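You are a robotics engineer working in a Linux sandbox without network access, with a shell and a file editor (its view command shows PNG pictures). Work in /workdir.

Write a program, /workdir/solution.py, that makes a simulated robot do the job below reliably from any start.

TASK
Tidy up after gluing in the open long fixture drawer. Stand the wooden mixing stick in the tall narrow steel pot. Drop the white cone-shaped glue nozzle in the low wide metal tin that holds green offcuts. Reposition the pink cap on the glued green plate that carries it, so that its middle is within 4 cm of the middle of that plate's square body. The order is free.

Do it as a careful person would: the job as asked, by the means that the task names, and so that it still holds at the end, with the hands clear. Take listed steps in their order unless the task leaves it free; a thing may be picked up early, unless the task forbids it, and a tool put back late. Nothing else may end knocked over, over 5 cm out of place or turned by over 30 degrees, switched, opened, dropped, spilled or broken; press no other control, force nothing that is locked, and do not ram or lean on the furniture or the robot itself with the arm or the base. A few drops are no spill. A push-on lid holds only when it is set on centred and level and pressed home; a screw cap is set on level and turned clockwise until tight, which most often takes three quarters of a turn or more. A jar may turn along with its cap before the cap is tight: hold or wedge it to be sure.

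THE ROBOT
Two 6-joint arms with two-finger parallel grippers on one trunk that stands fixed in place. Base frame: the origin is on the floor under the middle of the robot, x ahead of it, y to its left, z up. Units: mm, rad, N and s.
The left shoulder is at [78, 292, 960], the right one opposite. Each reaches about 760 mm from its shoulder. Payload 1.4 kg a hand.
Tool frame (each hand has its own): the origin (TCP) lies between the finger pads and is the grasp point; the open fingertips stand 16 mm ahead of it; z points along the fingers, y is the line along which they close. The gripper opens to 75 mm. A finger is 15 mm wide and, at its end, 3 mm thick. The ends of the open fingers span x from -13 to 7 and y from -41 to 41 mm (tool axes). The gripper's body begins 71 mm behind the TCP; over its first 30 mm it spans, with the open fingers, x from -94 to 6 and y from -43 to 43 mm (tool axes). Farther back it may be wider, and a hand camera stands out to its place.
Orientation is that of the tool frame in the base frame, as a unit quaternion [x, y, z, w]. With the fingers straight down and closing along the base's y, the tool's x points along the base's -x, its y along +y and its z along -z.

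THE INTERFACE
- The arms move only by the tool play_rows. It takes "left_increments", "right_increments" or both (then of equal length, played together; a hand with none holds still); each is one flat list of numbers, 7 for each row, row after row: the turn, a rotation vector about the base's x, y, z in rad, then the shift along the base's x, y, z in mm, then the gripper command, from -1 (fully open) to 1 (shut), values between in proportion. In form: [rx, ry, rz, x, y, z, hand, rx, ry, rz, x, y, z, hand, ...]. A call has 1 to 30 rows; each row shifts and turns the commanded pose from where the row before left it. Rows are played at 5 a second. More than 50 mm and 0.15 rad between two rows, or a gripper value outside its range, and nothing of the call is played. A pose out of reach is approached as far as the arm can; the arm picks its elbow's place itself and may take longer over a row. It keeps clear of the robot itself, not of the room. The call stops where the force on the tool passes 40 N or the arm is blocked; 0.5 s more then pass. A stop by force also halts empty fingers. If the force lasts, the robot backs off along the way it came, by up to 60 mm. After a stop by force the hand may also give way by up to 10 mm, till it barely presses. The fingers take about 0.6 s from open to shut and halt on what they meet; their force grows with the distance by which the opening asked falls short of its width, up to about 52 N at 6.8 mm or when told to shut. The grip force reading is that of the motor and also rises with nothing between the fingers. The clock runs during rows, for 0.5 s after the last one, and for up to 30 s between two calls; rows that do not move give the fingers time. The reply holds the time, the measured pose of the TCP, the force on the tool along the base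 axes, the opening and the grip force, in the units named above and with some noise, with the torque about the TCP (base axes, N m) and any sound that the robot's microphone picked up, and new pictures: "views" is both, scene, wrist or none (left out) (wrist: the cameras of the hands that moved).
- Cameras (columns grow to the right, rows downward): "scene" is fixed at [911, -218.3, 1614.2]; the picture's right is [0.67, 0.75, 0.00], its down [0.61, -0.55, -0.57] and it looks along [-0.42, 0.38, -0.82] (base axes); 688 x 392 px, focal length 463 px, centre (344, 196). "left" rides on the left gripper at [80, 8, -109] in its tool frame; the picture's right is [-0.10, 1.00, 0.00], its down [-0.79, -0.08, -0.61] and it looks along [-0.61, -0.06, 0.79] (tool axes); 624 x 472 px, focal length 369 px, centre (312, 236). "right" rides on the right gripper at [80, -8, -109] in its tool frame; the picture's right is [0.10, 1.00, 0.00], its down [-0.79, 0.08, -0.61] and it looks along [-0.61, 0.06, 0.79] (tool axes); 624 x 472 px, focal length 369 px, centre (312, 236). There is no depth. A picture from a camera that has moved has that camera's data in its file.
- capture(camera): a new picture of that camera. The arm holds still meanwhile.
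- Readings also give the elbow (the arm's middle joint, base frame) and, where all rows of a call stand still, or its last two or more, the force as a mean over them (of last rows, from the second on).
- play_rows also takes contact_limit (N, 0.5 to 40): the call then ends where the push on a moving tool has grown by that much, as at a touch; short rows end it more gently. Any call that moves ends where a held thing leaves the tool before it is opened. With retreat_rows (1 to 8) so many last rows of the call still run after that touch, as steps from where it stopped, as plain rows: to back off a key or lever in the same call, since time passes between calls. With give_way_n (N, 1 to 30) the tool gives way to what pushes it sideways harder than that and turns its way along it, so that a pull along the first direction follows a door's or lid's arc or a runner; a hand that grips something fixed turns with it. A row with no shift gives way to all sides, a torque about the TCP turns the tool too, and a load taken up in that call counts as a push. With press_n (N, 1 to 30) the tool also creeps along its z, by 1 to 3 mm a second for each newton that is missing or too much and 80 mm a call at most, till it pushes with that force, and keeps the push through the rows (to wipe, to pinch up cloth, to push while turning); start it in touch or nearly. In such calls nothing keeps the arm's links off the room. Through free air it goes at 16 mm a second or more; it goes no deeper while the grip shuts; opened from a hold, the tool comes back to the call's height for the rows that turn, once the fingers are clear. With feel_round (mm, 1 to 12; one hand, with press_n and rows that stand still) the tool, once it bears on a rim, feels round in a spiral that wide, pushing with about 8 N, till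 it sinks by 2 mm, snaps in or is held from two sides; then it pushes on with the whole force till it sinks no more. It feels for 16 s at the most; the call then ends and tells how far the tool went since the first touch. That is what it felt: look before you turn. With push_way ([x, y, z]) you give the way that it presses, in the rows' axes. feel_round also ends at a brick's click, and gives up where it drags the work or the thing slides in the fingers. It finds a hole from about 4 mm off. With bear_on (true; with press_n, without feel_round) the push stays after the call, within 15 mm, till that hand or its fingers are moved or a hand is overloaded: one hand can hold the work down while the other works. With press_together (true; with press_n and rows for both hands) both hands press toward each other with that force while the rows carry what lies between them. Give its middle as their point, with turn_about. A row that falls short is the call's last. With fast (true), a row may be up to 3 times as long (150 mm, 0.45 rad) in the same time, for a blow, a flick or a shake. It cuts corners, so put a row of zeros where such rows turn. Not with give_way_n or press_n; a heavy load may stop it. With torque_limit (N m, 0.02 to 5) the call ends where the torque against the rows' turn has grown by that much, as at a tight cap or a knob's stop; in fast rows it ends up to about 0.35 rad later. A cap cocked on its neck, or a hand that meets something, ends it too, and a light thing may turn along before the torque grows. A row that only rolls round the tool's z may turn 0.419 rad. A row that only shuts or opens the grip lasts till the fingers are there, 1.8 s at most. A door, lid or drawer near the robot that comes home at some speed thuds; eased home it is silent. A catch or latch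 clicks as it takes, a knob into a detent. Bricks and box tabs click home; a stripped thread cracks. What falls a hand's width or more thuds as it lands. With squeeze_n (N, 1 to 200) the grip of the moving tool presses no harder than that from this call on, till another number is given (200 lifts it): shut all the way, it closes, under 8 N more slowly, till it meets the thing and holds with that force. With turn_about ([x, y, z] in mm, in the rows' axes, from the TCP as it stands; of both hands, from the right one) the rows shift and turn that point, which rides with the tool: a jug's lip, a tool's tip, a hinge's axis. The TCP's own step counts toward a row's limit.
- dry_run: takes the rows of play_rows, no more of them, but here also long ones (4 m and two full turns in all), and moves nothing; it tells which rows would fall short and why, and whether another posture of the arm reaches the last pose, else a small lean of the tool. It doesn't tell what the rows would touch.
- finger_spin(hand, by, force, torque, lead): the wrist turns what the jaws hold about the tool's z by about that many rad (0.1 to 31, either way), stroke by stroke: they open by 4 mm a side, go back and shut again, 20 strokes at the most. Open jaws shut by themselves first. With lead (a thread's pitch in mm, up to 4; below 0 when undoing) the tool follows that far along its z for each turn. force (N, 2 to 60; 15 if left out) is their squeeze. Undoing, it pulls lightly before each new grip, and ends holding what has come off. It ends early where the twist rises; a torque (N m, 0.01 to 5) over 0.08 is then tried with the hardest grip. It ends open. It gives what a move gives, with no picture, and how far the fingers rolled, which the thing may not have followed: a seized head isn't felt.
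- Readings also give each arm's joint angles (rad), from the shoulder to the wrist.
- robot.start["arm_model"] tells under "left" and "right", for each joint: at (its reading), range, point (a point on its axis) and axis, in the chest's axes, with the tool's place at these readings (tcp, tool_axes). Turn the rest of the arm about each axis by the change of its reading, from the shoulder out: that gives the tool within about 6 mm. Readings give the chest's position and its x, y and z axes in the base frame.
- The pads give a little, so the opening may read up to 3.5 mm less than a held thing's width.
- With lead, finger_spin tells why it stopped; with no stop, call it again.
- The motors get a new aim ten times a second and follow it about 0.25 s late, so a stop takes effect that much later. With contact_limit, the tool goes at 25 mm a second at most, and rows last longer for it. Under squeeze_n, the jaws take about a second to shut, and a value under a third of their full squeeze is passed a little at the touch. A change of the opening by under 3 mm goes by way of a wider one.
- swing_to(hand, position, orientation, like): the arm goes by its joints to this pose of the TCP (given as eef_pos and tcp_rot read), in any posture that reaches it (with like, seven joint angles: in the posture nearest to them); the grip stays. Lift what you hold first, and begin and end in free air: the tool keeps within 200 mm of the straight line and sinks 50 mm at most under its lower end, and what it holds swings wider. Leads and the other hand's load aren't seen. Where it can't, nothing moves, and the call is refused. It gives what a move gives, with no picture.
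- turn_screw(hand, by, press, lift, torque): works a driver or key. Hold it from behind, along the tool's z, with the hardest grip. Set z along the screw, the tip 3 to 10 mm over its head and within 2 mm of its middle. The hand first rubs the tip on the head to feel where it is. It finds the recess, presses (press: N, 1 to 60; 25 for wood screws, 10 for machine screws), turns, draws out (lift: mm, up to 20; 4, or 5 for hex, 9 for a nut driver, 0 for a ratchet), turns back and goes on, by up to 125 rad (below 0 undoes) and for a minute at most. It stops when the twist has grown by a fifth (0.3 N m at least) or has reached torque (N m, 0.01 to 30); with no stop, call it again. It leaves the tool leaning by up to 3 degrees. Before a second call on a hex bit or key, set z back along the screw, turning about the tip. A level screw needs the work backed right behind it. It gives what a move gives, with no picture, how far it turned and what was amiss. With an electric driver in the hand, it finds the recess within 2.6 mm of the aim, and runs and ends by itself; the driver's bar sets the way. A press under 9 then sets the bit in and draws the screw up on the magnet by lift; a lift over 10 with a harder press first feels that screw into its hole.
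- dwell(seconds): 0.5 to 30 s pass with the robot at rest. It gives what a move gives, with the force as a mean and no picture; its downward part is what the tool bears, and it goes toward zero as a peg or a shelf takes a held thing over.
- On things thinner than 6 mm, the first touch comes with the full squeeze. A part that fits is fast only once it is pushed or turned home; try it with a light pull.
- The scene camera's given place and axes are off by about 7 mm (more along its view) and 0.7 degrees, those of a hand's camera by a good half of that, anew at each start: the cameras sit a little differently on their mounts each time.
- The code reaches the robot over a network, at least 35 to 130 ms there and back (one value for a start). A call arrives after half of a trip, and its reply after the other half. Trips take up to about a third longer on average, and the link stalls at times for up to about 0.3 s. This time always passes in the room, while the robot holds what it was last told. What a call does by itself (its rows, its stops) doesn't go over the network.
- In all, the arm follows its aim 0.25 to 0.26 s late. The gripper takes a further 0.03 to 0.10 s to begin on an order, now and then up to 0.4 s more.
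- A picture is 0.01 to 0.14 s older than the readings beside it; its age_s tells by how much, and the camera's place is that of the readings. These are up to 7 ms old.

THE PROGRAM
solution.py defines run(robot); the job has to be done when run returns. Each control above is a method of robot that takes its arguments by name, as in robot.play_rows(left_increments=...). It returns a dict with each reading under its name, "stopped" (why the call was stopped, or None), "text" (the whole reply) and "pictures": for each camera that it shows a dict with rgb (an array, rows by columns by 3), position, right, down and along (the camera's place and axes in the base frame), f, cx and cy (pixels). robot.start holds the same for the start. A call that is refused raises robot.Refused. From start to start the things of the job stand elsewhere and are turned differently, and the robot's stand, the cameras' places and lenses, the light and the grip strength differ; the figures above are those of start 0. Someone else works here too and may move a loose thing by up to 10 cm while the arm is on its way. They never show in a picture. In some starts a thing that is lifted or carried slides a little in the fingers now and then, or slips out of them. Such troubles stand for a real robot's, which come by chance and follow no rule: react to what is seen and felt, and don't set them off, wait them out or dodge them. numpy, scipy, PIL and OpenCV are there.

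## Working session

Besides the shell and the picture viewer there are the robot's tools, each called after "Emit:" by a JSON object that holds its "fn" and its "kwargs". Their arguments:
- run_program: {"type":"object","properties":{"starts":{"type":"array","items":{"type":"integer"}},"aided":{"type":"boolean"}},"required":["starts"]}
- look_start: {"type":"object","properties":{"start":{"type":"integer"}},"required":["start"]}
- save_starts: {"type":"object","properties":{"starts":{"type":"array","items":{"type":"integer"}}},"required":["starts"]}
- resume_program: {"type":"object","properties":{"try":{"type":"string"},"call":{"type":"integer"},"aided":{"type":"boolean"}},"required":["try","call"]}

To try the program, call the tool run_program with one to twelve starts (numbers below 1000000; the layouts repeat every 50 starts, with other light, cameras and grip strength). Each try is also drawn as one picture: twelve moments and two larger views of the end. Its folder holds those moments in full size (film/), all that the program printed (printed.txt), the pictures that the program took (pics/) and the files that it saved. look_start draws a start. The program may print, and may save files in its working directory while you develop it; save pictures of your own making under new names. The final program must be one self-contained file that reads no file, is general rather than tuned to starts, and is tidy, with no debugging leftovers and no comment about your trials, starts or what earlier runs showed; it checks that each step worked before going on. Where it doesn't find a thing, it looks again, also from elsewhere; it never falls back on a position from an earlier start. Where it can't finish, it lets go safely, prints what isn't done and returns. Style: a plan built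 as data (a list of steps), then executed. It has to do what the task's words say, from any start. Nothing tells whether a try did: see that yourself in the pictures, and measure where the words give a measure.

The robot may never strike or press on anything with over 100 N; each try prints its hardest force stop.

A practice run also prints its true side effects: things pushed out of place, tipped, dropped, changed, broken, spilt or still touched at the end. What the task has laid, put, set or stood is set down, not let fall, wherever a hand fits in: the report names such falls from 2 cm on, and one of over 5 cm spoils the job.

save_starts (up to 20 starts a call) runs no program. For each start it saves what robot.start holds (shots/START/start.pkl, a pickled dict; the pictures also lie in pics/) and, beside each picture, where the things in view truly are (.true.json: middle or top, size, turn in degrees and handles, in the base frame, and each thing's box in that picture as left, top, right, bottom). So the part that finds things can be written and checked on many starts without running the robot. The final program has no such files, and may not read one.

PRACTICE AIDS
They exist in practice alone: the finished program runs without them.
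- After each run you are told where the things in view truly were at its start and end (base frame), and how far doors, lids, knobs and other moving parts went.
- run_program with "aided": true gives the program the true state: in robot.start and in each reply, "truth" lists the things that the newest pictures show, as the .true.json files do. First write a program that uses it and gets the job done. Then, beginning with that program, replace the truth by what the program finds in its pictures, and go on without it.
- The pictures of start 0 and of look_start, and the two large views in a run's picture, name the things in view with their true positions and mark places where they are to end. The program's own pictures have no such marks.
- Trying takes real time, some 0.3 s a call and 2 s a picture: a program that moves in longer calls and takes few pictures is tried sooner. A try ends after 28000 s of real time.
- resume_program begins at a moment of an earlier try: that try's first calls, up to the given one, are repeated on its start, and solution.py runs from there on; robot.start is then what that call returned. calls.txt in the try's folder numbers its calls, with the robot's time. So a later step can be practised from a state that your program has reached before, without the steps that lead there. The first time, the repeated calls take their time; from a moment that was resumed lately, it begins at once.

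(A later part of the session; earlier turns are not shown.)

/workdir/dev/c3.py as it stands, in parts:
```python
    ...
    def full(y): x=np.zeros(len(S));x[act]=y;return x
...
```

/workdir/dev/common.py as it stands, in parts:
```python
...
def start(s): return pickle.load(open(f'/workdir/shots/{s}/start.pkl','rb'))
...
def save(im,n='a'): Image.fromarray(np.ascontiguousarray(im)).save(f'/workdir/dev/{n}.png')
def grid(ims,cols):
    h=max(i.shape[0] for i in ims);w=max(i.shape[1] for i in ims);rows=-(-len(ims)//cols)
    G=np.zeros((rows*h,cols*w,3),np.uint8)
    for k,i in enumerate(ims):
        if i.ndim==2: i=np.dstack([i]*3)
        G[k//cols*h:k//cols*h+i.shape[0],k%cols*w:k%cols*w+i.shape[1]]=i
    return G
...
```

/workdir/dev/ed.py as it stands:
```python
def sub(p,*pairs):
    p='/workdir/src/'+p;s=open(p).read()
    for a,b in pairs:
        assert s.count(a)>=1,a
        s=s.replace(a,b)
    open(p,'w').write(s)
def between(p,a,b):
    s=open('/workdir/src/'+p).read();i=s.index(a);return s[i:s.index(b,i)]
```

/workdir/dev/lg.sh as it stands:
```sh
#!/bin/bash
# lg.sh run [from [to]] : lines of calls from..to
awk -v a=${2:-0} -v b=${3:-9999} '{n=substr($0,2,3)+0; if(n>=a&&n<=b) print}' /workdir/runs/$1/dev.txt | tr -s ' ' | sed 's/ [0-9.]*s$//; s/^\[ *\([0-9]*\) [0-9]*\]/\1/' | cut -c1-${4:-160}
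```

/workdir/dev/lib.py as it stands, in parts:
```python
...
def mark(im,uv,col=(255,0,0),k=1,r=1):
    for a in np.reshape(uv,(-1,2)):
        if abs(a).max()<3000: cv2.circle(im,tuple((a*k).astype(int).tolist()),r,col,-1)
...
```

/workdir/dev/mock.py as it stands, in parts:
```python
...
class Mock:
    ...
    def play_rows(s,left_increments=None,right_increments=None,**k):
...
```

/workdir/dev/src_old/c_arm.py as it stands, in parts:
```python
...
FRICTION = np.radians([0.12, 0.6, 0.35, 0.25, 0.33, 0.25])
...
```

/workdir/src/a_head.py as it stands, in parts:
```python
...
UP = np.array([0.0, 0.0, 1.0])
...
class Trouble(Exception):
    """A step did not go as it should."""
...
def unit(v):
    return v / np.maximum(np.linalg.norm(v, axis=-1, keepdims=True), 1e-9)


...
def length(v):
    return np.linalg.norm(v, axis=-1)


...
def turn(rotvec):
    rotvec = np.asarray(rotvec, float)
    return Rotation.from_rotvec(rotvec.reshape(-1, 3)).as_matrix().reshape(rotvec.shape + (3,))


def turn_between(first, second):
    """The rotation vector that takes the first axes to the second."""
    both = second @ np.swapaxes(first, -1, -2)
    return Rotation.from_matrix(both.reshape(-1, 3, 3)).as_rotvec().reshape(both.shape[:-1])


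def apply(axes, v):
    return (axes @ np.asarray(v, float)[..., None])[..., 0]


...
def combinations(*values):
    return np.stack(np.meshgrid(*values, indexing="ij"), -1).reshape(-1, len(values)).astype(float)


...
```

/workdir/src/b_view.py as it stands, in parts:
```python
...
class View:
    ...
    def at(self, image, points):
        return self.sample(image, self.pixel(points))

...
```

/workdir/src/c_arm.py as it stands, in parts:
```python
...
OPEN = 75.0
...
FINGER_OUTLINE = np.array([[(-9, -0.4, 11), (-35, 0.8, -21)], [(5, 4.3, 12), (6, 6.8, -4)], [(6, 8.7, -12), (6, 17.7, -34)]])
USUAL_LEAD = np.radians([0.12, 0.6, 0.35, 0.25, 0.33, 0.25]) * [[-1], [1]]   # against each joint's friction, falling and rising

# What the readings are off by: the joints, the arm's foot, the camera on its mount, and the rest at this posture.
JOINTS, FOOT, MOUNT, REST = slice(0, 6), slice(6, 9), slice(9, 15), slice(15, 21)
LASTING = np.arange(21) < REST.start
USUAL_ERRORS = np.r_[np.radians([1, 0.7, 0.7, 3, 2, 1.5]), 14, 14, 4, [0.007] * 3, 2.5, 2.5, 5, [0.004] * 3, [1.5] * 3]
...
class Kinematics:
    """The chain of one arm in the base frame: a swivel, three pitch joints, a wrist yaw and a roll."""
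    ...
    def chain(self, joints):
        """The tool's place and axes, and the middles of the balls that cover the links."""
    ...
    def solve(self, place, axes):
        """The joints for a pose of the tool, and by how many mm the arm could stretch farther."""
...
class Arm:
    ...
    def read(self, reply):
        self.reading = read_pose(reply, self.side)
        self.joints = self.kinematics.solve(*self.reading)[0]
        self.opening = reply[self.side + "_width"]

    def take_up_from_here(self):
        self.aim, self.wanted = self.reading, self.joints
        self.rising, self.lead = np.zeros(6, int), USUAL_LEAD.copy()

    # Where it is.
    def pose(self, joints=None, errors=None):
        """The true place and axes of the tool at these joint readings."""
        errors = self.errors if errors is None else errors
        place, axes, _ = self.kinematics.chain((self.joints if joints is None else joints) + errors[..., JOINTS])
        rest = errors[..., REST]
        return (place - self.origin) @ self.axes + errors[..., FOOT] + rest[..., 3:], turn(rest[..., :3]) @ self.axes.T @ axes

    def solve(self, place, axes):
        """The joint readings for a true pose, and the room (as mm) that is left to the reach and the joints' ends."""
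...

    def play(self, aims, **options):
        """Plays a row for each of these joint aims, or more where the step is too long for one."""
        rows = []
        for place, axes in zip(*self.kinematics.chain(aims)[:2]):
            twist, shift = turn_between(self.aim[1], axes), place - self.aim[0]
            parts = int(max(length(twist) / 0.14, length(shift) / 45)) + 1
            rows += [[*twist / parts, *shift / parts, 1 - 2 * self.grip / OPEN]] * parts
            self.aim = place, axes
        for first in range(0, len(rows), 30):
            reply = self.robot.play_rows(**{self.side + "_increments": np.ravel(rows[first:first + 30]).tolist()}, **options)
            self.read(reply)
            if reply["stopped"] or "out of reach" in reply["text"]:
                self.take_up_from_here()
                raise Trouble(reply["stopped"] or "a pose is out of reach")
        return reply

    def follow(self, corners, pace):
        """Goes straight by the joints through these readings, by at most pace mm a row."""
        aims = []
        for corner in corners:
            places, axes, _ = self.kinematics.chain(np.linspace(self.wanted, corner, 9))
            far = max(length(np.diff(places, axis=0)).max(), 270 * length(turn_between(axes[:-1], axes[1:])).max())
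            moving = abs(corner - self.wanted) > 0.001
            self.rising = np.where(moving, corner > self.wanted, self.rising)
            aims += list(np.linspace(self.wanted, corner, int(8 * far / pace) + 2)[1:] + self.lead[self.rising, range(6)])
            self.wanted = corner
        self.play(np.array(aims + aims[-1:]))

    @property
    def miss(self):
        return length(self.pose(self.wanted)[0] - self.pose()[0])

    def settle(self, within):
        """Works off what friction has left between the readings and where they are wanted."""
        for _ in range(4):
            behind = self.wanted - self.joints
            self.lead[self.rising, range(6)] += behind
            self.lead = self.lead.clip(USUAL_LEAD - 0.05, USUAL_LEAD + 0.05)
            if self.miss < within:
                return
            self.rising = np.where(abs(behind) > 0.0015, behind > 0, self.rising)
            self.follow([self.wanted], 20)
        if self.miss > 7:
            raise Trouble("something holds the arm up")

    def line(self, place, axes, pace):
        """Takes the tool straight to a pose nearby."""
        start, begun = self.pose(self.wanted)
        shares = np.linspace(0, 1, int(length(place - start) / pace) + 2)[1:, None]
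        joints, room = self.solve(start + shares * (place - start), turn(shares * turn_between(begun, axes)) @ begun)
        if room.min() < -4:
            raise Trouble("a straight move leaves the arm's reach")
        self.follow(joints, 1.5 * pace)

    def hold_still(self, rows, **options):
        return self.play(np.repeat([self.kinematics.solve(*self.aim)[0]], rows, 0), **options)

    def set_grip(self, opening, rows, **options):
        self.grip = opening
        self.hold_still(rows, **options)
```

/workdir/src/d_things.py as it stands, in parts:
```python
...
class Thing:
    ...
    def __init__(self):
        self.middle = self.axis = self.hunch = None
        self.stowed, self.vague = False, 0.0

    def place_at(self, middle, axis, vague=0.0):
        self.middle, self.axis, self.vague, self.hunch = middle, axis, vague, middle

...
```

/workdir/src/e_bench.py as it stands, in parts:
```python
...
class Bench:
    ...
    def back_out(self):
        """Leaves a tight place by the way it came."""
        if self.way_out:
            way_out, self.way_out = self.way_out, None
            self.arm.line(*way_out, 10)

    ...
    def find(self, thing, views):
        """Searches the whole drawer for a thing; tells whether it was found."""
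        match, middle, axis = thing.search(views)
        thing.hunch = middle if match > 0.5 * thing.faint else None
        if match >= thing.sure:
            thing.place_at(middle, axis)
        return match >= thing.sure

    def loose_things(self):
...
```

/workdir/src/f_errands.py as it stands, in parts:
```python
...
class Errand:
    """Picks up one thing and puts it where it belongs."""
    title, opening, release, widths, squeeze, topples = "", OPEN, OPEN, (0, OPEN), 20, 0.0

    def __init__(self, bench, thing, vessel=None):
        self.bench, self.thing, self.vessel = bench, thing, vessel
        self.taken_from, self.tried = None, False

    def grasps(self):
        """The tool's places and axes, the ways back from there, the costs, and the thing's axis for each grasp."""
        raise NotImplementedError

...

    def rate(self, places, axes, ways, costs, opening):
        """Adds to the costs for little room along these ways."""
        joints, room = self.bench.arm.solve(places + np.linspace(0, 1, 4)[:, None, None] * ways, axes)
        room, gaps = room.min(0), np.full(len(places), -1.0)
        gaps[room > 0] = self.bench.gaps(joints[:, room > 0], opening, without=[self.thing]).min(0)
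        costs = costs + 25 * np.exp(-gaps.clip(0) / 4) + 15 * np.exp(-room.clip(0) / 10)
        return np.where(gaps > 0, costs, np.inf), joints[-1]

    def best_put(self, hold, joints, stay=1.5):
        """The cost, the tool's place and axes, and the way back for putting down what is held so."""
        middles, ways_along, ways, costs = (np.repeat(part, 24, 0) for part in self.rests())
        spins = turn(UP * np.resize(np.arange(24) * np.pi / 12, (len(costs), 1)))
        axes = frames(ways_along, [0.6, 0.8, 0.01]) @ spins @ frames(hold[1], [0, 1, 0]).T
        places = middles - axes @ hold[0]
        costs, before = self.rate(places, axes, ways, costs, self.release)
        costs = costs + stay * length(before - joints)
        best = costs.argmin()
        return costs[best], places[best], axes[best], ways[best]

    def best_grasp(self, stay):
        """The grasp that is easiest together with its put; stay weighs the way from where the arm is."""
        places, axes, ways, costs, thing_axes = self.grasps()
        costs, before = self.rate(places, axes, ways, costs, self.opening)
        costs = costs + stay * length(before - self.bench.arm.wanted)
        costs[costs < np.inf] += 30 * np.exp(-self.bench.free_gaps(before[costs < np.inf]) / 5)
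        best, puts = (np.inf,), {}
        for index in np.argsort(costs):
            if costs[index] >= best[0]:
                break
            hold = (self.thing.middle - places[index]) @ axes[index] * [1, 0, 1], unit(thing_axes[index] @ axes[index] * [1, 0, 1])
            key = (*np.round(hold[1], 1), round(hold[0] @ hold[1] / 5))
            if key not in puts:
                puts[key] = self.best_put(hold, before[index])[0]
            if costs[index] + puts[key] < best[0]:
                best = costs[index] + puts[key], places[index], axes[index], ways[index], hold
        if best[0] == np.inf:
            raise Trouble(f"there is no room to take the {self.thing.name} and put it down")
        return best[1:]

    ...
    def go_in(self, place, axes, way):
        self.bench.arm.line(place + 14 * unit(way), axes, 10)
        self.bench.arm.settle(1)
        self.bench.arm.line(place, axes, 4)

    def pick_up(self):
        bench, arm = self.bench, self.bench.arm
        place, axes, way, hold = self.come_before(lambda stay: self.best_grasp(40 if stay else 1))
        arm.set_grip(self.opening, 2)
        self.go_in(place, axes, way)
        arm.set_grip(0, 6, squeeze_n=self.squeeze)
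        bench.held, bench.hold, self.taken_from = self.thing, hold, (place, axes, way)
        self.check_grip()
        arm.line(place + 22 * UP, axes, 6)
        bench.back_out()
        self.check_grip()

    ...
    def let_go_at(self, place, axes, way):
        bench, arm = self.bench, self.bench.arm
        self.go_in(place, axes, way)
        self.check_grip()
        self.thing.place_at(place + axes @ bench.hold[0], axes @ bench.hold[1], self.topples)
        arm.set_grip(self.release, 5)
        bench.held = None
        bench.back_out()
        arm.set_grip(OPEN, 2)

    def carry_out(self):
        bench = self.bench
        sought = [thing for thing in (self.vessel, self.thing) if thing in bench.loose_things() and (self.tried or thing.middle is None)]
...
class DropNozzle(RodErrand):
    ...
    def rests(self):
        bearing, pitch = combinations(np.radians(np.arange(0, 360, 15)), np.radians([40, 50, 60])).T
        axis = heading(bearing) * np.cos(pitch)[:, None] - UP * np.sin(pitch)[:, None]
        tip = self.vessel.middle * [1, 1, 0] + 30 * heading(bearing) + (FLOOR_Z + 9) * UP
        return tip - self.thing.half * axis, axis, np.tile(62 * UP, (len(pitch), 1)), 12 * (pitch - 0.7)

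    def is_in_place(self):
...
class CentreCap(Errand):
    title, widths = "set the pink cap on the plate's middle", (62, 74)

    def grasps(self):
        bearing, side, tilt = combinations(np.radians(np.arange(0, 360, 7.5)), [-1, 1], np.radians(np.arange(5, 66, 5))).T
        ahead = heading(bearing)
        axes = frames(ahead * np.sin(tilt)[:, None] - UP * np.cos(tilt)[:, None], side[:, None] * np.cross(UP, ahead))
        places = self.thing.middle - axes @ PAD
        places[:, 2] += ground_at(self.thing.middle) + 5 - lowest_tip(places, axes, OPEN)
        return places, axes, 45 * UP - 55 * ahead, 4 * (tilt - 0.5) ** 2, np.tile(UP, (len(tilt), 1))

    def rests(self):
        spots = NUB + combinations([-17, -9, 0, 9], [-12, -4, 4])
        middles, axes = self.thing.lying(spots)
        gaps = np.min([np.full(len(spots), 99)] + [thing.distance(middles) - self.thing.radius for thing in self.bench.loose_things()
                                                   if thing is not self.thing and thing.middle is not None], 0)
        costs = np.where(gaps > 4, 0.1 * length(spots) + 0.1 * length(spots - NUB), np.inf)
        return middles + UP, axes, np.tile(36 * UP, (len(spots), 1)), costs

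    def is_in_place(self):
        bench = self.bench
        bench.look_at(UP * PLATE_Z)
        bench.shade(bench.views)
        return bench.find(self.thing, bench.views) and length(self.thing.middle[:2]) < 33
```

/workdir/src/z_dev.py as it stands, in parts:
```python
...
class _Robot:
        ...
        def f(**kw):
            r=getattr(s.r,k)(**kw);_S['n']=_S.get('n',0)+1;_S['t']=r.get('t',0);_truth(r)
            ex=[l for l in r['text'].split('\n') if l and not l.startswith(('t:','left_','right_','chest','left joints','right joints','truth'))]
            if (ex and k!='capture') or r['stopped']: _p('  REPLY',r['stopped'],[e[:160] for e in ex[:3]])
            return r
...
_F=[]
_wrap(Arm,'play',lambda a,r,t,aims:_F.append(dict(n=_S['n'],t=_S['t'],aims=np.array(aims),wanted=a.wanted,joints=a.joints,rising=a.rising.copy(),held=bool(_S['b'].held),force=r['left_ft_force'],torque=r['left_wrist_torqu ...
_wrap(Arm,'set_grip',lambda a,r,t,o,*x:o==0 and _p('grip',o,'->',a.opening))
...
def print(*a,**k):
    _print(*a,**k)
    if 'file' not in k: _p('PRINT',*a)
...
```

View /workdir/dev/a.png

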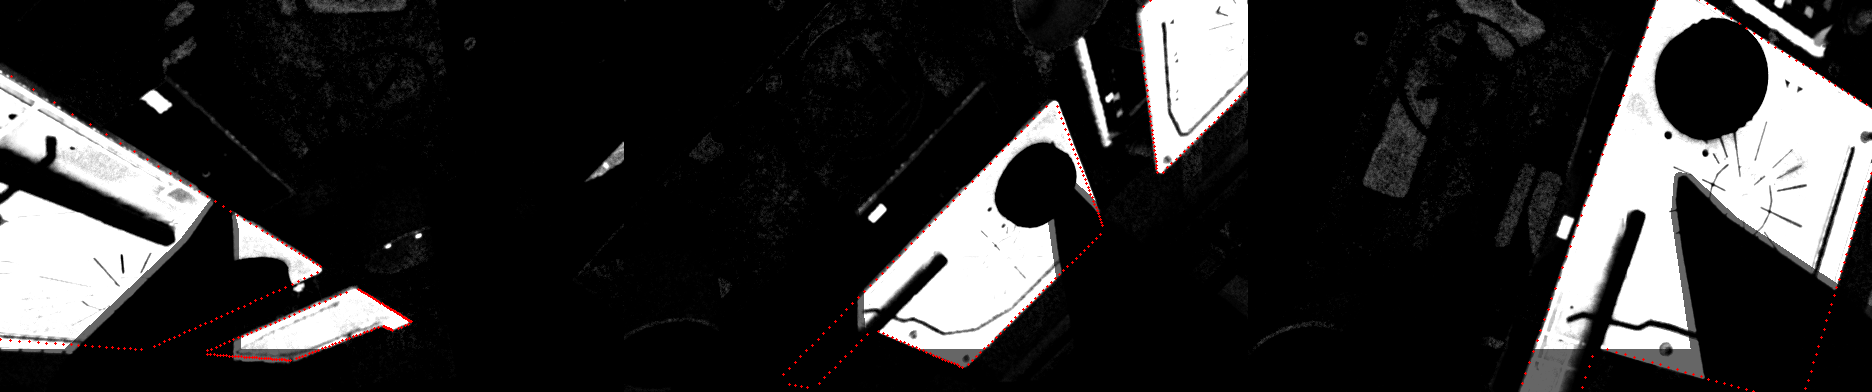

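```bash
cd /workdir/dev && export OMP_NUM_THREADS=1 OPENBLAS_NUM_THREADS=1 && cat > k4.py <<'EOF'
from lib import *
runs=sys.argv[1:];ims=[]
for r,run in enumerate(runs):
    F=pickle.load(open(f'/workdir/runs/{run}/fric.pkl','rb'))[:120]
    A=np.degrees([f['aims'][-1] for f in F]);Q=np.degrees([f['joints'] for f in F])
    D=A[1:]-Q[1:];M=np.diff(Q,axis=0);still=np.array([np.ptp(f['aims'],axis=0).max()<1e-6 for f in F[1:]]);R=np.array([f['rising'] for f in F[1:]])
    for j in range(6):
        im=np.full((180,220,3),255,np.uint8);x=np.arcsinh(M[:,j]/.3)
        for y in range(-3,4): cv2.line(im,(0,90-y*28),(220,90-y*28),(200,200,200) if y else (0,0,0))
        cv2.line(im,(110,0),(110,180),(0,0,0));cv2.line(im,(0,0),(0,180),(0,160,0),3)
        for a,b,s,ri in zip(x,D[:,j],still,R[:,j]): cv2.circle(im,(int(110+a*17),int(90-b*28)),2,(0,0,0) if s else (255,0,0) if ri else (0,0,255),-1)
        cv2.putText(im,f'{run[9:]} j{j}',(5,12),0,.4,(0,0,0));ims.append(im)
save(grid(ims,6))
EOF
python k4.py 013_start5 013_start9 013_start11 013_start18
```

```text
(no output)
```

View /workdir/dev/a.png

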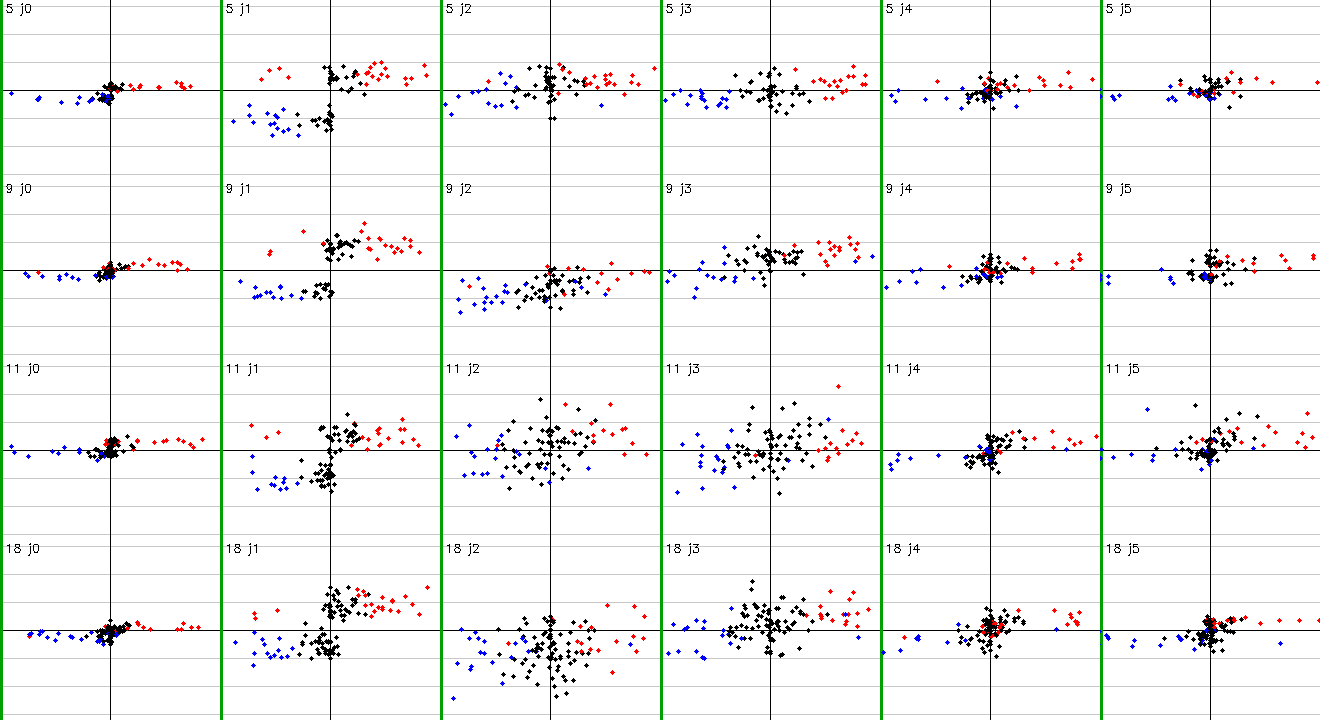

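```bash
cd /workdir/dev && export OMP_NUM_THREADS=1 OPENBLAS_NUM_THREADS=1 && cat > k5.py <<'EOF'
from lib import *
for run in sys.argv[1:]:
    st=int(run.split('start')[1]);K=Kinematics(start(st),'left')
    F=pickle.load(open(f'/workdir/runs/{run}/fric.pkl','rb'))[:120]
    A=np.array([f['aims'][-1] for f in F]);Q=np.array([f['joints'] for f in F])
    D=np.degrees(A-Q)[1:];M=np.degrees(np.diff(Q,axis=0));R=np.array([f['rising'] for f in F[1:]])*2-1;A=A[1:]
    use=(abs(M)>.5)&(np.sign(M)==R)
    p,ax,_=K.chain(A);Ji=np.stack([K.solve(p+d[:3],turn(d[3:]/100)@ax)[0]-A for d in np.eye(6)*.1],-1)*573
    G=np.zeros((len(A),6,3));s1,s2,s3=np.sin(A[:,1]),np.sin(A[:,1]+A[:,2]-K.bend),np.cos(A[:,1:4].sum(1))
    G[:,1,0]=s1+.6*s2;G[:,2,1]=s2;G[:,3,2]=s3
    S=np.eye(6)[None]*R[:,:,None];C=np.eye(6)[None]*np.ones((len(A),1,1))
    for name,X in(('fric+const',[S,C]),('fric+cart',[S,Ji]),('fric+cart+const',[S,Ji,C]),('all',[S,Ji,C,G])):
        X=np.concatenate(X,-1);w=np.linalg.lstsq(np.r_[X[use],.03*np.eye(X.shape[-1])],np.r_[D[use],np.zeros(X.shape[-1])],rcond=None)[0];r=D-X@w
        print(run[9:],name,np.array([r[use[:,j],j].std() for j in range(6)]),w[:6],w[6:])
EOF
python k5.py 013_start5 013_start9 013_start11 013_start18 013_start14; python - <<'EOF'
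import pickle,numpy as np
np.set_printoptions(precision=1,suppress=True,linewidth=200)
F=pickle.load(open('/workdir/runs/013_start18/fric.pkl','rb'))
for a,f in list(zip(F,F[1:]))[8:40]: print(f['n'],len(f['aims']),'aimstep',np.degrees(f['aims'][-1]-a['aims'][-1])[1:4],'moved',np.degrees(f['joints']-a['joints'])[1:4],'D',np.degrees(f['aims'][-1]-f['joints'])[1:4],'q',np.degrees(f['joints'])[1:4].round())
EOF
```

```text
5 fric+const [0.09 0.28 0.3  0.3  0.2  0.22] [0.22 0.83 0.24 0.19 0.26 0.18] [-0.1  -0.3   0.05 -0.05 -0.    0.01]
5 fric+cart [0.09 0.27 0.27 0.29 0.19 0.23] [0.23 0.82 0.22 0.19 0.26 0.18] [ 0.27  1.47  1.45 -0.13 -0.15  0.24]
5 fric+cart+const [0.09 0.25 0.25 0.29 0.22 0.22] [0.21 0.81 0.22 0.2  0.26 0.18] [-0.17  2.56  0.05  0.25  0.19  0.33  0.12 -0.15 -0.12 -0.14 -0.05  0.08]
5 all [0.09 0.24 0.25 0.28 0.23 0.23] [0.21 0.83 0.21 0.19 0.26 0.18] [-0.28  2.64  0.15  0.26  0.29  0.27  0.13  0.23 -0.2  -0.48 -0.01  0.1  -0.3   0.13 -0.32]
9 fric+const [0.09 0.24 0.32 0.37 0.21 0.22] [0.21 0.87 0.3  0.31 0.3  0.24] [-0.02  0.06 -0.61  0.31 -0.08 -0.02]
9 fric+cart [0.08 0.23 0.28 0.36 0.2  0.23] [0.22 0.88 0.26 0.3  0.3  0.25] [ 1.22 -0.74  1.85 -0.19 -0.24 -0.21]
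9 fric+cart+const [0.08 0.22 0.26 0.35 0.19 0.22] [0.23 0.87 0.24 0.31 0.29 0.25] [ 1.96 -1.02  0.19 -0.13 -0.18 -0.3  -0.02 -0.44  0.32 -0.02  0.07  0.1 ]
9 all [0.08 0.22 0.24 0.35 0.19 0.23] [0.23 0.85 0.23 0.31 0.28 0.25] [ 1.66 -0.91 -0.42 -0.15 -0.14 -0.45 -0.   -0.86  1.49 -0.16  0.15  0.17  0.33 -1.44 -0.43]
11 fric+const [0.12 0.3  0.54 0.58 0.18 0.41] [0.15 0.77 0.36 0.35 0.38 0.29] [ 0.1  -0.26  0.15  0.03  0.01  0.32]
11 fric+cart [0.12 0.23 0.48 0.45 0.17 0.27] [0.15 0.8  0.3  0.31 0.36 0.25] [-0.23 -0.56  2.29  0.08 -0.46  0.04]
11 fric+cart+const [0.11 0.23 0.46 0.44 0.2  0.24] [0.13 0.79 0.29 0.29 0.39 0.22] [-1.74  0.33  4.41  0.23 -0.18 -0.03  0.01  0.46 -0.17 -0.44 -0.1   0.12]
11 all [0.11 0.23 0.46 0.43 0.19 0.24] [0.13 0.81 0.28 0.29 0.39 0.22] [-1.62  0.29  4.62  0.24 -0.21 -0.04  0.01  1.48  0.07 -0.11 -0.11  0.13 -0.79 -0.2   0.41]
18 fric+const [0.1  0.32 0.68 0.44 0.24 0.14] [0.15 0.79 0.18 0.31 0.36 0.31] [-0.04  0.17 -0.58  0.23  0.05 -0.02]
18 fric+cart [0.11 0.29 0.59 0.38 0.25 0.17] [0.19 0.79 0.17 0.27 0.35 0.31] [ 0.8  -1.97  1.01  0.04 -0.34 -0.38]
18 fric+cart+const [0.12 0.28 0.55 0.37 0.25 0.2 ] [0.18 0.79 0.16 0.25 0.35 0.32] [ 1.89 -3.77 -0.28 -0.14 -0.72 -0.57 -0.32 -0.49  0.33  0.36  0.    0.08]
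18 all [0.13 0.28 0.55 0.37 0.25 0.19] [0.18 0.78 0.15 0.26 0.35 0.32] [ 1.64 -3.86 -1.23 -0.17 -0.59 -0.61 -0.33 -0.53  1.38  0.15  0.05  0.07 -0.02 -1.2  -0.4 ]
14 fric+const [0.11 0.33 0.62 0.47 0.24 0.47] [0.17 0.82 0.25 0.09 0.44 0.37] [-0.04 -0.27  0.21 -0.1  -0.07 -0.21]
14 fric+cart [0.12 0.29 0.49 0.4  0.23 0.37] [0.16 0.78 0.29 0.13 0.42 0.34] [ 0.35  2.44 -0.22 -0.03 -0.01  0.34]
14 fric+cart+const [0.11 0.27 0.44 0.37 0.23 0.36] [0.16 0.76 0.29 0.16 0.42 0.32] [ 1.34  1.98 -4.38  0.07  0.14  0.22  0.22 -0.8   0.22  0.28 -0.02  0.15]
14 all [0.11 0.25 0.44 0.37 0.23 0.36] [0.16 0.74 0.29 0.16 0.42 0.32] [ 1.24  1.99 -4.51  0.02  0.12  0.19  0.22 -1.55 -0.01  0.55  0.01  0.14  0.59  0.13  0.21]
13 2 aimstep [-0.2 -0.2 -0.1] moved [-0.2 -0.7  0.3] D [-0.8 -0.2 -0.1] q [47. 69. 49.]
14 1 aimstep [-0.  0. -0.] moved [0. 0. 0.] D [-0.8 -0.2 -0.1] q [47. 69. 49.]
15 2 aimstep [-0.3  1.5 -1.3] moved [-0.7  1.5 -1.5] D [-0.4 -0.3  0.1] q [46. 70. 48.]
16 2 aimstep [ 0.  0. -0.] moved [ 0. -0. -0.] D [-0.5 -0.3  0.1] q [46. 70. 48.]
17 7 aimstep [ 6.6  2.1 -7.6] moved [ 5.4  1.7 -7.6] D [0.7 0.1 0. ] q [52. 72. 40.]
18 2 aimstep [ 0.3 -0.1  0.7] moved [0.4 0.2 0.5] D [ 0.6 -0.2  0.2] q [52. 72. 41.]
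19 2 aimstep [-1.5 -0.3  0.3] moved [-0.2  0.   0.2] D [-0.7 -0.6  0.3] q [52. 72. 41.]
20 2 aimstep [ 1.4 -0.3  0.1] moved [ 0.2 -0.9  0.4] D [0.5 0.  0. ] q [52. 71. 41.]
21 2 aimstep [-0.1  0.4 -0.3] moved [-0.   0.1 -0.1] D [ 0.5  0.3 -0.1] q [52. 71. 41.]
22 5 aimstep [ 1.7  0.1 -1.9] moved [ 1.7  0.1 -1.5] D [ 0.5  0.4 -0.5] q [54. 71. 40.]
23 6 aimstep [-0. -0.  0.] moved [ 0.   0.5 -0.6] D [ 0.4 -0.1  0.1] q [54. 72. 39.]
24 5 aimstep [-3.2 -1.5  3.6] moved [-1.8 -1.1  3.2] D [-0.9 -0.5  0.5] q [52. 71. 42.]
25 6 aimstep [-5.1 -0.5  5.9] moved [-5.1 -0.6  6.1] D [-1.  -0.4  0.3] q [47. 70. 48.]
26 19 aimstep [  9.9 -11.7 -33.6] moved [  8.3 -12.  -32.5] D [ 0.7 -0.1 -0.8] q [55. 58. 16.]
27 2 aimstep [ 0.1 -0.1 -0.8] moved [ 0.3 -0.6 -0.9] D [ 0.5  0.4 -0.6] q [56. 58. 15.]
28 2 aimstep [-1.4 -0.1  0.8] moved [-0.1  0.   0.8] D [-0.8  0.3 -0.7] q [55. 58. 16.]
29 1 aimstep [ 0. -0.  0.] moved [-0.   0.1 -0. ] D [-0.7  0.3 -0.6] q [55. 58. 16.]
30 2 aimstep [ 1.8 -0.5 -0.2] moved [ 0.3 -0.6 -0.1] D [ 0.7  0.4 -0.8] q [56. 57. 16.]
31 6 aimstep [ 3.3  4.8 -8.2] moved [ 3.3  4.3 -8. ] D [ 0.7  0.9 -1. ] q [59. 61.  8.]
32 2 aimstep [ 0.2  0.6 -0.4] moved [ 0.2  1.2 -1.1] D [ 0.7  0.3 -0.2] q [59. 62.  7.]
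33 2 aimstep [-0.  -0.5  0.3] moved [ 0.  -0.1  0.1] D [ 0.7 -0.1  0. ] q [59. 62.  7.]
34 2 aimstep [-0.  -0.5  0.7] moved [ 0. -0. -0.] D [ 0.7 -0.6  0.7] q [59. 62.  7.]
35 2 aimstep [-0.  -0.5  0.7] moved [-0.1  0.2  0.2] D [ 0.7 -1.3  1.2] q [59. 63.  7.]
36 5 aimstep [ 1.3  1.8 -3.1] moved [ 0.8  1.  -1.7] D [ 1.2 -0.5 -0.2] q [60. 64.  5.]
37 5 aimstep [-0.  0. -0.] moved [-0.   0.6 -0.7] D [ 1.3 -1.1  0.6] q [60. 64.  4.]
38 8 aimstep [-6.  -6.7 11.3] moved [-3.8 -6.9 11.3] D [-0.9 -0.8  0.6] q [56. 57. 16.]
39 2 aimstep [-0.  0. -0.] moved [-0.1  0.2 -0.2] D [-0.8 -1.   0.8] q [56. 57. 16.]
40 24 aimstep [ 4.9 -6.5 24.7] moved [ 3.3 -7.2 25.4] D [ 0.8 -0.4  0.1] q [59. 50. 41.]
41 1 aimstep [ 0. -0.  0.] moved [-0.   0.1 -0.1] D [ 0.8 -0.5  0.2] q [59. 50. 41.]
42 21 aimstep [-14.2  40.2 -60. ] moved [-12.5  39.2 -59. ] D [-0.9  0.5 -0.8] q [ 47.  90. -18.]
43 1 aimstep [ 0. -0.  0.] moved [0. 0. 0.] D [-0.9  0.5 -0.8] q [ 47.  90. -18.]
44 2 aimstep [-0.9  0.9 -0.6] moved [-0.9  1.4 -1.3] D [-0.9 -0.  -0.1] q [ 46.  91. -19.]
```

```bash
cd /workdir/dev && export OMP_NUM_THREADS=1 OPENBLAS_NUM_THREADS=1 && cat > k6.py <<'EOF'
from lib import *
fr=np.radians([.18,.8,.26,.27,.34,.28]);ims=[]
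for run in sys.argv[1:]:
    st=int(run.split('start')[1]);K=Kinematics(start(st),'left')
    F=pickle.load(open(f'/workdir/runs/{run}/fric.pkl','rb'))[:120]
    A=np.array([f['aims'][-1] for f in F]);Q=np.array([f['joints'] for f in F]);R=np.array([f['rising'] for f in F])*2-1;W=np.array([f['wanted'] for f in F])
    p,a,_=K.chain(A-fr*R);q,b,_=K.chain(Q);E=p-q;T=np.degrees(turn_between(b,a));t=np.array([f['t'] for f in F]);n=np.array([len(f['aims']) for f in F])
    miss=length(K.chain(W)[0]-q)
    print(run,'E sd',E.std(0),'mean',E.mean(0),'step sd',np.diff(E,axis=0).std(0),'rot sd',T.std(0),np.diff(T,axis=0).std(0),'actual miss rms',np.sqrt((miss[(n>3)&(n<9)]**2).mean()).round(1))
    im=np.full((160,1200,3),255,np.uint8)
    for y in range(-8,9,2): cv2.line(im,(0,80-y*10),(1200,80-y*10),(220,220,220) if y else (0,0,0))
    for k,c in enumerate([(255,0,0),(0,160,0),(0,0,255)]):
        P=np.c_[(t-30)*6,80-E[:,k]*10].astype(np.int32);cv2.polylines(im,[P],False,c);mark(im,P,c,r=2)
    ims.append(im)
save(np.vstack(ims))
EOF
python k6.py 013_start5 013_start9 013_start11 013_start18 013_start14
```

```text
013_start5 E sd [1.03 0.93 2.  ] mean [0.5  0.97 2.38] step sd [1.14 1.17 2.49] rot sd [0.29 0.27 0.21] [0.33 0.34 0.23] actual miss rms 3.2
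013_start9 E sd [1.04 1.12 2.38] mean [ 1.39 -0.2   2.52] step sd [1.2  1.12 2.72] rot sd [0.22 0.3  0.22] [0.24 0.35 0.22] actual miss rms 3.9
013_start11 E sd [1.32 1.11 2.25] mean [-0.29 -0.72  1.68] step sd [1.48 0.96 2.27] rot sd [0.24 0.29 0.23] [0.25 0.34 0.2 ] actual miss rms 4.4
013_start18 E sd [1.26 1.39 2.31] mean [ 1.68 -0.31  2.31] step sd [1.31 1.25 2.37] rot sd [0.2  0.34 0.17] [0.23 0.34 0.2 ] actual miss rms 3.7
013_start14 E sd [1.25 1.24 2.14] mean [-0.21  0.26  1.41] step sd [1.09 0.88 2.3 ] rot sd [0.25 0.32 0.16] [0.23 0.37 0.17] actual miss rms 3.5
```

View /workdir/dev/a.png

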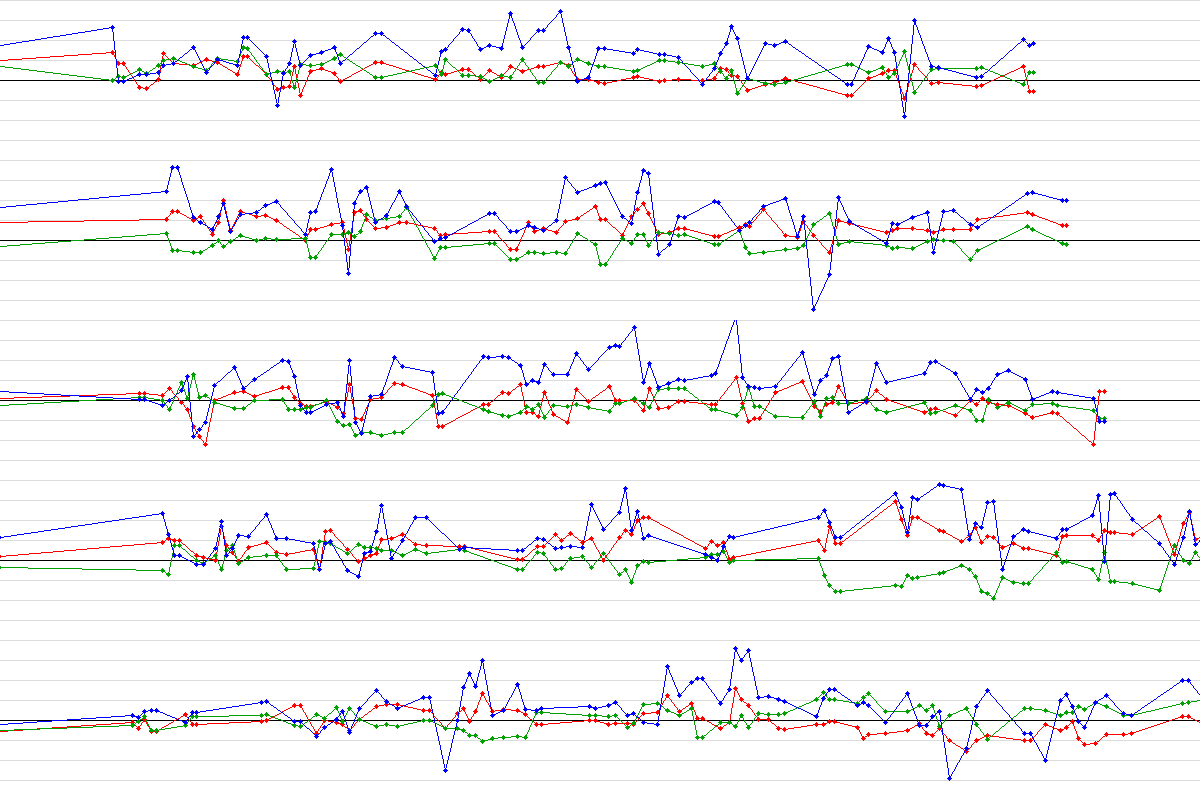

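```bash
cd /workdir && dev/lg.sh 013_start24 88 100 170; sed -n 88,100p runs/013_start24/calls.txt | cut -c1-260; grep -h "TRUE moved pink" runs/01[23]*/dev.txt | cut -c1-120; ls runs/013_start24/film
```

```text
94 miss [-0.1 0.3 -0.1 -0.1 -0.1 -0.3] [-0.2 1. -2. ]
96 TRUE moved pink cap [ -6.6 6.1 816. ] -> [ -5.9 6.8 847. ] [-0. -0. 1.]
98 TRUE moved pink cap [ -4.5 6.8 847. ] -> [ -7.3 8.2 815. ] [0. 0. 1.]
98 miss [-0.3 0.1 0.5 0.8 -0.7 -0. ] [-4.7 -1.3 -6.3]
100 look 21 [-33 -7 903]
100 search pink cap 2 0.66 err [-2.5 -6.5 0. ] 0deg
100 grasp [ -77.9 -172.4 819. ] z [0.24, 0.35, -0.91] y [-0.97, -0.02, -0.26] hold [-39.7 0. 27.1] gap 8 room 45
88 253.2 s play_rows
89 254.7 s play_rows
90 255.7 s play_rows
91 256.8 s play_rows
92 257.8 s play_rows
93 258.9 s play_rows
94 260.5 s play_rows
95 262.2 s play_rows
96 263.8 s play_rows
97 264.8 s play_rows
98 269.8 s play_rows
99 270.9 s play_rows
100 271.7 s play_rows
[ 44  113]   TRUE moved pink cap [-56.3  70.9 815. ] -> [-52.7  73.  816. ] [-0. -0.  1.]
[ 38  107]   TRUE moved pink cap [-60.1  69.5 815. ] -> [-47.4   8.7 815. ] [0. 0. 1.]
[ 72  175]   TRUE moved pink cap [-46.    8.7 815. ] -> [-50.2   8.7 815. ] [0. 0. 1.]
[125  272]   TRUE moved pink cap [-49.5   9.4 815. ] -> [-47.4  11.5 815. ] [0. 0. 1.]
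[ 49  120]   TRUE moved pink cap [-60.3  69.7 815. ] -> [-51.1  74.7 815. ] [0. 0. 1.]
[ 50  123]   TRUE moved pink cap [-51.1  74.7 815. ] -> [-45.5  83.1 815. ] [0. 0. 1.]
[ 90  187]   TRUE moved pink cap [-45.5  81.7 815. ] -> [-42.6  80.3 815. ] [0. 0. 1.]
[ 11   52]   TRUE moved pink cap [-60.3  70.2 815. ] -> [  6.9  52.5 815. ] [0. 0. 1.]
[ 79  236]   TRUE moved pink cap [-60.3  69.7 815. ] -> [-56.1  71.1 815. ] [0. 0. 1.]
[ 96  264]   TRUE moved pink cap [ -6.6   6.1 816. ] -> [ -5.9   6.8 847. ] [-0. -0.  1.]
[ 98  270]   TRUE moved pink cap [ -4.5   6.8 847. ] -> [ -7.3   8.2 815. ] [0. 0. 1.]
00_0s.png
01_124s.png
02_324s.png
03_417s.png
04_473s.png
05_536s.png
06_621s.png
07_659s.png
08_707s.png
09_754s.png
10_807s.png
11_824s.png
```

```bash
cd /workdir && cat > solution.py <<'EOF'
import numpy as np
def run(robot):
    def show(r):
        print(r['t'],r['left_eef_pos'],r['left_width'],r['left_finger_force'],r['left_ft_force'],[(t['centre'],t.get('tilt')) for t in r.get('truth',[]) if t['name']=='pink cap'],r['stopped'])
    show(robot.start)
    show(robot.play_rows(left_increments=[0,0,0,0,0,0,-1]*2,views='both'))
    for k in range(3): show(robot.play_rows(left_increments=[0,0,0,0,0,6,-1]*2,views='both'))
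EOF
```

```text
(no output)
```

Emit:
{"fn": "resume_program", "kwargs": {"try": "013_start24", "call": 95, "aided": true}}

```text
start 24: the program ran to its end; ended at 266 s after 4 calls; force stops 0; side effects: none; picture: runs/014_start24/film.png
truly, at the start (base frame, mm): mixing stick middle [552.0, 20.0, 808.0], turned -45.0 degrees; stick pot middle [408.0, 77.0, 797.0], turned 135.0 degrees; glue nozzle middle [516.0, 160.0, 767.0], turned -45.0 degrees; scrap tin middle [660.0, 284.0, 785.0], turned -154.0 degrees; pink cap middle [688.0, 132.0, 815.0], turned -45.0 degrees; glued right-hand green plate middle [654.0, 13.0, 805.0], turned -45.0 degrees; short fixture drawer middle [556.0, -498.0, 750.0], slid to 0.0 (shut 0.0, open 420.0)
truly, at the end (base frame, mm): mixing stick middle [552.0, 20.0, 808.0], turned -45.0 degrees; stick pot middle [408.0, 77.0, 797.0], turned 135.0 degrees; scrap tin middle [663.0, 287.0, 785.0], turned -159.0 degrees; pink cap middle [682.0, 49.0, 815.0], turned -91.0 degrees; glued right-hand green plate middle [654.0, 13.0, 805.0], turned -45.0 degrees; long fixture drawer middle [697.0, 244.0, 752.0], slid to 419.9 (shut 0.0, open 420.0); short fixture drawer middle [556.0, -498.0, 750.0], slid to 0.0 (shut 0.0, open 420.0); glued left-hand green plate middle [948.0, 307.0, 805.0], turned -45.0 degrees; glued left-hand green plate middle [665.0, -571.0, 805.0], turned -45.0 degrees
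truly, parts that move: short fixture drawer slides from 0 (shut) to 420 (open) mm: 0 at the start, 0 to 0 on the way, 0 at the end; long fixture drawer slides from 0 (shut) to 420 (open) mm: 420 at the start, 419.9 to 420 on the way, 419.9 at the end
261.6 [673.5, 45.1, 837.6] 75.0 0.1 [-2.9, 1.1, 2.3] [([682.0, 49.0, 815.0], 0)] None
262.7 [673.5, 45.1, 837.5] 75.0 0.1 [-2.7, 0.9, 0.9] [([682.0, 49.0, 815.0], 0)] None
263.8 [671.7, 45.8, 838.7] 75.0 0.1 [-8.0, 4.1, -1.1] [([682.0, 49.0, 815.0], 0)] None
264.8 [670.4, 46.3, 842.1] 75.0 0.0 [-3.6, 2.5, -1.4] [([682.0, 49.0, 815.0], 0)] None
265.9 [669.6, 46.4, 849.1] 75.0 0.0 [-2.2, 1.0, -3.8] [([682.0, 49.0, 815.0], 0)] None
```

```bash
cd /workdir/dev && python - <<'EOF'
from ed import *
sub('c_arm.py',
(between('c_arm.py',"USUAL_LEAD =","\n\n# What the readings"),"""FRICTION = np.radians([0.18, 0.8, 0.26, 0.27, 0.34, 0.28])   # how far each moving joint trails its aim
MOST_OFFSET = np.array([14, 14, 14, 0.04, 0.04, 0.04])"""),
("        self.rising, self.lead = np.zeros(6, int), USUAL_LEAD.copy()\n","        self.senses, self.offset = np.zeros(6), np.array([0, 0, 2.0, 0, 0, 0])\n"),
(between('c_arm.py',"    def play(self","            twist, shift"),'''    def play(self, aims, **options):
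        """Plays a row for each of these poses in the base frame, or more where the step is too long for one."""
        rows = []
        for place, axes in aims:
'''),
(between('c_arm.py',"    def follow(self","    def line(self"),'''    def follow(self, corners, pace):
        """Goes straight by the joints through these readings, by at most pace mm a row, and learns from where it ends."""
        aims = []
        for corner in corners:
            places, axes, _ = self.kinematics.chain(np.linspace(self.wanted, corner, 9))
            far = max(length(np.diff(places, axis=0)).max(), 270 * length(turn_between(axes[:-1], axes[1:])).max())
            self.senses = np.where(abs(corner - self.wanted) > 0.001, np.sign(corner - self.wanted), self.senses)
            aims += list(np.linspace(self.wanted, corner, int(8 * far / pace) + 2)[1:] + FRICTION * self.senses)
            self.wanted = corner
        places, axes, _ = self.kinematics.chain(aims + aims[-1:])
        self.play(zip(places + self.offset[:3], turn(self.offset[3:]) @ axes))
        place, axes, _ = self.kinematics.chain(self.wanted)
        behind = np.r_[place - self.reading[0], turn_between(self.reading[1], axes)]
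        self.offset = np.clip(self.offset + 0.5 * behind, -MOST_OFFSET, MOST_OFFSET)

    @property
    def miss(self):
        return length(self.pose(self.wanted)[0] - self.pose()[0])

    def settle(self, within, tries=3):
        """Works off what friction has left between the readings and where they are wanted."""
        for _ in range(tries):
            if self.miss > within:
                behind = self.wanted - self.joints
                self.senses = np.where(abs(behind) > 0.003, np.sign(behind), self.senses)
                self.follow([self.wanted], 20)
        if self.miss > 9:
            raise Trouble("something holds the arm up")

'''),
("self.play(np.repeat([self.kinematics.solve(*self.aim)[0]], rows, 0), **options)","self.play([self.aim] * rows, **options)"))
sub('f_errands.py',
('''    title, opening, release, widths, squeeze, topples = "", OPEN, OPEN, (0, OPEN), 20, 0.0
''','''    title, opening, release, widths, squeeze = "", OPEN, OPEN, (0, OPEN), 20
    topples = 0.0     # how far the thing may move once it is let go
    slip_off = 0.0    # how far the opened fingers draw back level before they rise
'''),
(between('f_errands.py',"    def rate(self","        room, gaps ="),'''    def slipped_off(self, places, axes):
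        return places - self.slip_off * (unit(axes[..., 2] * [1, 1, 0]) - 0.15 * UP)

    def rate(self, path, axes, costs, opening):
        """Adds to the costs for little room at the places of each path; also gives the joints at its last."""
        joints, room = self.bench.arm.solve(np.array(path), axes)
        room, gaps = room.min(0), np.full(len(costs), -1.0)
        gaps[room > 0] = self.bench.gaps(joints[:, room > 0], opening, without=[self.thing]).min(0)
        costs = costs + 25 * np.exp(-gaps.clip(0) / 4) + 15 * np.exp(-room.clip(0) / 10)
        return np.where(gaps > 0, costs, np.inf), joints[-1]
#CUT'''),
("self.rate(places, axes, ways, costs, self.release)","self.rate([self.slipped_off(places, axes), *np.linspace(places, places + ways, 4)], axes, costs, self.release)"),
("self.rate(places, axes, ways, costs, self.opening)","self.rate(np.linspace(places, places + ways, 4), axes, costs, self.opening)"),
("self.bench.arm.settle(1)","self.bench.arm.settle(1.7)"),
("        arm.set_grip(0, 6,","        arm.settle(2.5, tries=2)\n        arm.set_grip(0, 6,"),
("""        bench.held = None
        bench.back_out()
""","""        bench.held = None
        if self.slip_off:
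            arm.line(self.slipped_off(place, axes), axes, 6)
            bench.way_out = self.slipped_off(place, axes) + way, axes
        bench.back_out()
"""),
('''    title, widths = "set the pink cap on the plate's middle", (62, 74)''','''    title, widths, slip_off = "set the pink cap on the plate's middle", (62, 74), 22.0'''),
("""        return tip - self.thing.half * axis, axis, np.tile(62 * UP, (len(pitch), 1)), 12 * (pitch - 0.7)
""","""        lane = tip[:, None] + apply(turn(UP * bearing[:, None])[:, None], combinations([-16, -11, -6], [-5, 0, 5], [8, 18]))
        offcuts = np.min([np.where(view.at(view.clear, lane) > 0.5, view.at(view.near_green, lane), 1) for view in self.vessel.views], 0)
        return tip - self.thing.half * axis, axis, np.tile(62 * UP, (len(pitch), 1)), 12 * (pitch - 0.7) + 12 * offcuts.mean(1)
"""))
s=open('/workdir/src/f_errands.py').read();i=s.index('#CUT');j=s.index("\n    def best_put");open('/workdir/src/f_errands.py','w').write(s[:i]+s[j:])
sub('d_things.py',("self.stowed, self.vague = False, 0.0","self.stowed, self.vague, self.views = False, 0.0, []"))
sub('e_bench.py',("""            thing.place_at(middle, axis)
        return match""","""            thing.place_at(middle, axis)
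            thing.views = views
        return match"""))
sub('z_dev.py',("aims=np.array(aims),wanted","wanted"),("rising=a.rising.copy()","offset=a.offset,miss=a.pose(a.wanted)[0]-a.pose()[0],opening=a.opening"))
EOF
cd ..; sed -n 28,48p src/f_errands.py; cat dev/mock.py
```

```text
    def is_done(self):
        return not self.bench.held and (not self.vessel or self.vessel.middle is not None) and self.is_in_place()

    def slipped_off(self, places, axes):
        return places - self.slip_off * (unit(axes[..., 2] * [1, 1, 0]) - 0.15 * UP)

    def rate(self, path, axes, costs, opening):
        """Adds to the costs for little room at the places of each path; also gives the joints at its last."""
        joints, room = self.bench.arm.solve(np.array(path), axes)
        room, gaps = room.min(0), np.full(len(costs), -1.0)
        gaps[room > 0] = self.bench.gaps(joints[:, room > 0], opening, without=[self.thing]).min(0)
        costs = costs + 25 * np.exp(-gaps.clip(0) / 4) + 15 * np.exp(-room.clip(0) / 10)
        return np.where(gaps > 0, costs, np.inf), joints[-1]

    def best_put(self, hold, joints, stay=1.5):
        """The cost, the tool's place and axes, and the way back for putting down what is held so."""
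        middles, ways_along, ways, costs = (np.repeat(part, 24, 0) for part in self.rests())
        spins = turn(UP * np.resize(np.arange(24) * np.pi / 12, (len(costs), 1)))
        axes = frames(ways_along, [0.6, 0.8, 0.01]) @ spins @ frames(hold[1], [0, 1, 0]).T
        places = middles - axes @ hold[0]
from lib import *
import time
class Mock:
    def __init__(s,st):
        s.start=start(st);s.r=dict(s.start);s.rows=0
    def play_rows(s,left_increments=None,right_increments=None,**k):
        for side,inc in(('left',left_increments),('right',right_increments)):
            if inc is None: continue
            p,R=read_pose(s.r,side);rows=np.reshape(inc,(-1,7));assert len(rows)<=30
            for row in rows:
                assert length(row[:3])<.15 and length(row[3:6])<50,row
                R=turn(row[:3])@R;p=p+row[3:6];s.rows+=1
            s.r[side+'_eef_pos']=p;s.r[side+'_tcp_rot']=Rotation.from_matrix(R).as_quat();s.r[side+'_width']=(1-row[6])/2*75 if row[6]<1 else s.w
        return dict(s.r)
    def capture(s,camera): return dict(s.r)
def bench_for(st):
    b=Bench(Mock(st));b.make_room();b.arm=Arm(b.robot,'left',origin(st),RW,b.robot.start);b.arm.fits=3
    for th in b.things:
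        th.middle=trueW(st,th.name);th.axis=UP
    b.stick.axis=np.array([0,1.,0]);b.nozzle.axis=np.array([0,-.993,-.12])
    b.views=[viewW(b.robot.start['pictures']['scene'],origin(st))]
    b.look=lambda:None;b.missing=lambda:[]
    return b
if __name__=='__main__':
  for st in map(int,sys.argv[1:]):
    b=bench_for(st);t=time.time();b.look_at(SURVEY[0]);print(st,'look %.1fs'%(time.time()-t))
    for e,w in [(DropNozzle(b,b.nozzle,b.tin),20),(CentreCap(b,b.cap),71),(StandStick(b,b.stick,b.pot),8)]:
        b.robot.w=w;t=time.time();r0=b.robot.rows
        try:
            p,R,way,hold=e.best_grasp(1);t1=time.time()-t;q,room=b.arm.solve(p,R);gap=b.gaps(q,e.opening,without=[e.thing])
            e.pick_up();P,Q,way=e.choose_put(False);q2,room2=b.arm.solve(P,Q)
            print('  %-12s'%e.thing.name,'z',R[:,2],'gap %.0f room %.0f'%(gap,room),'| z',Q[:,2],'axis',Q@b.hold[1],'gap %.0f room %.0f'%(b.gaps(q2,e.release,without=[e.thing]),room2),end=' ')
            e.carry_out();print('%.1fs %.1fs rows %d'%(t1,time.time()-t,b.robot.rows-r0))
        except Trouble as x: print('  ',e.title,x);b.held=None
```

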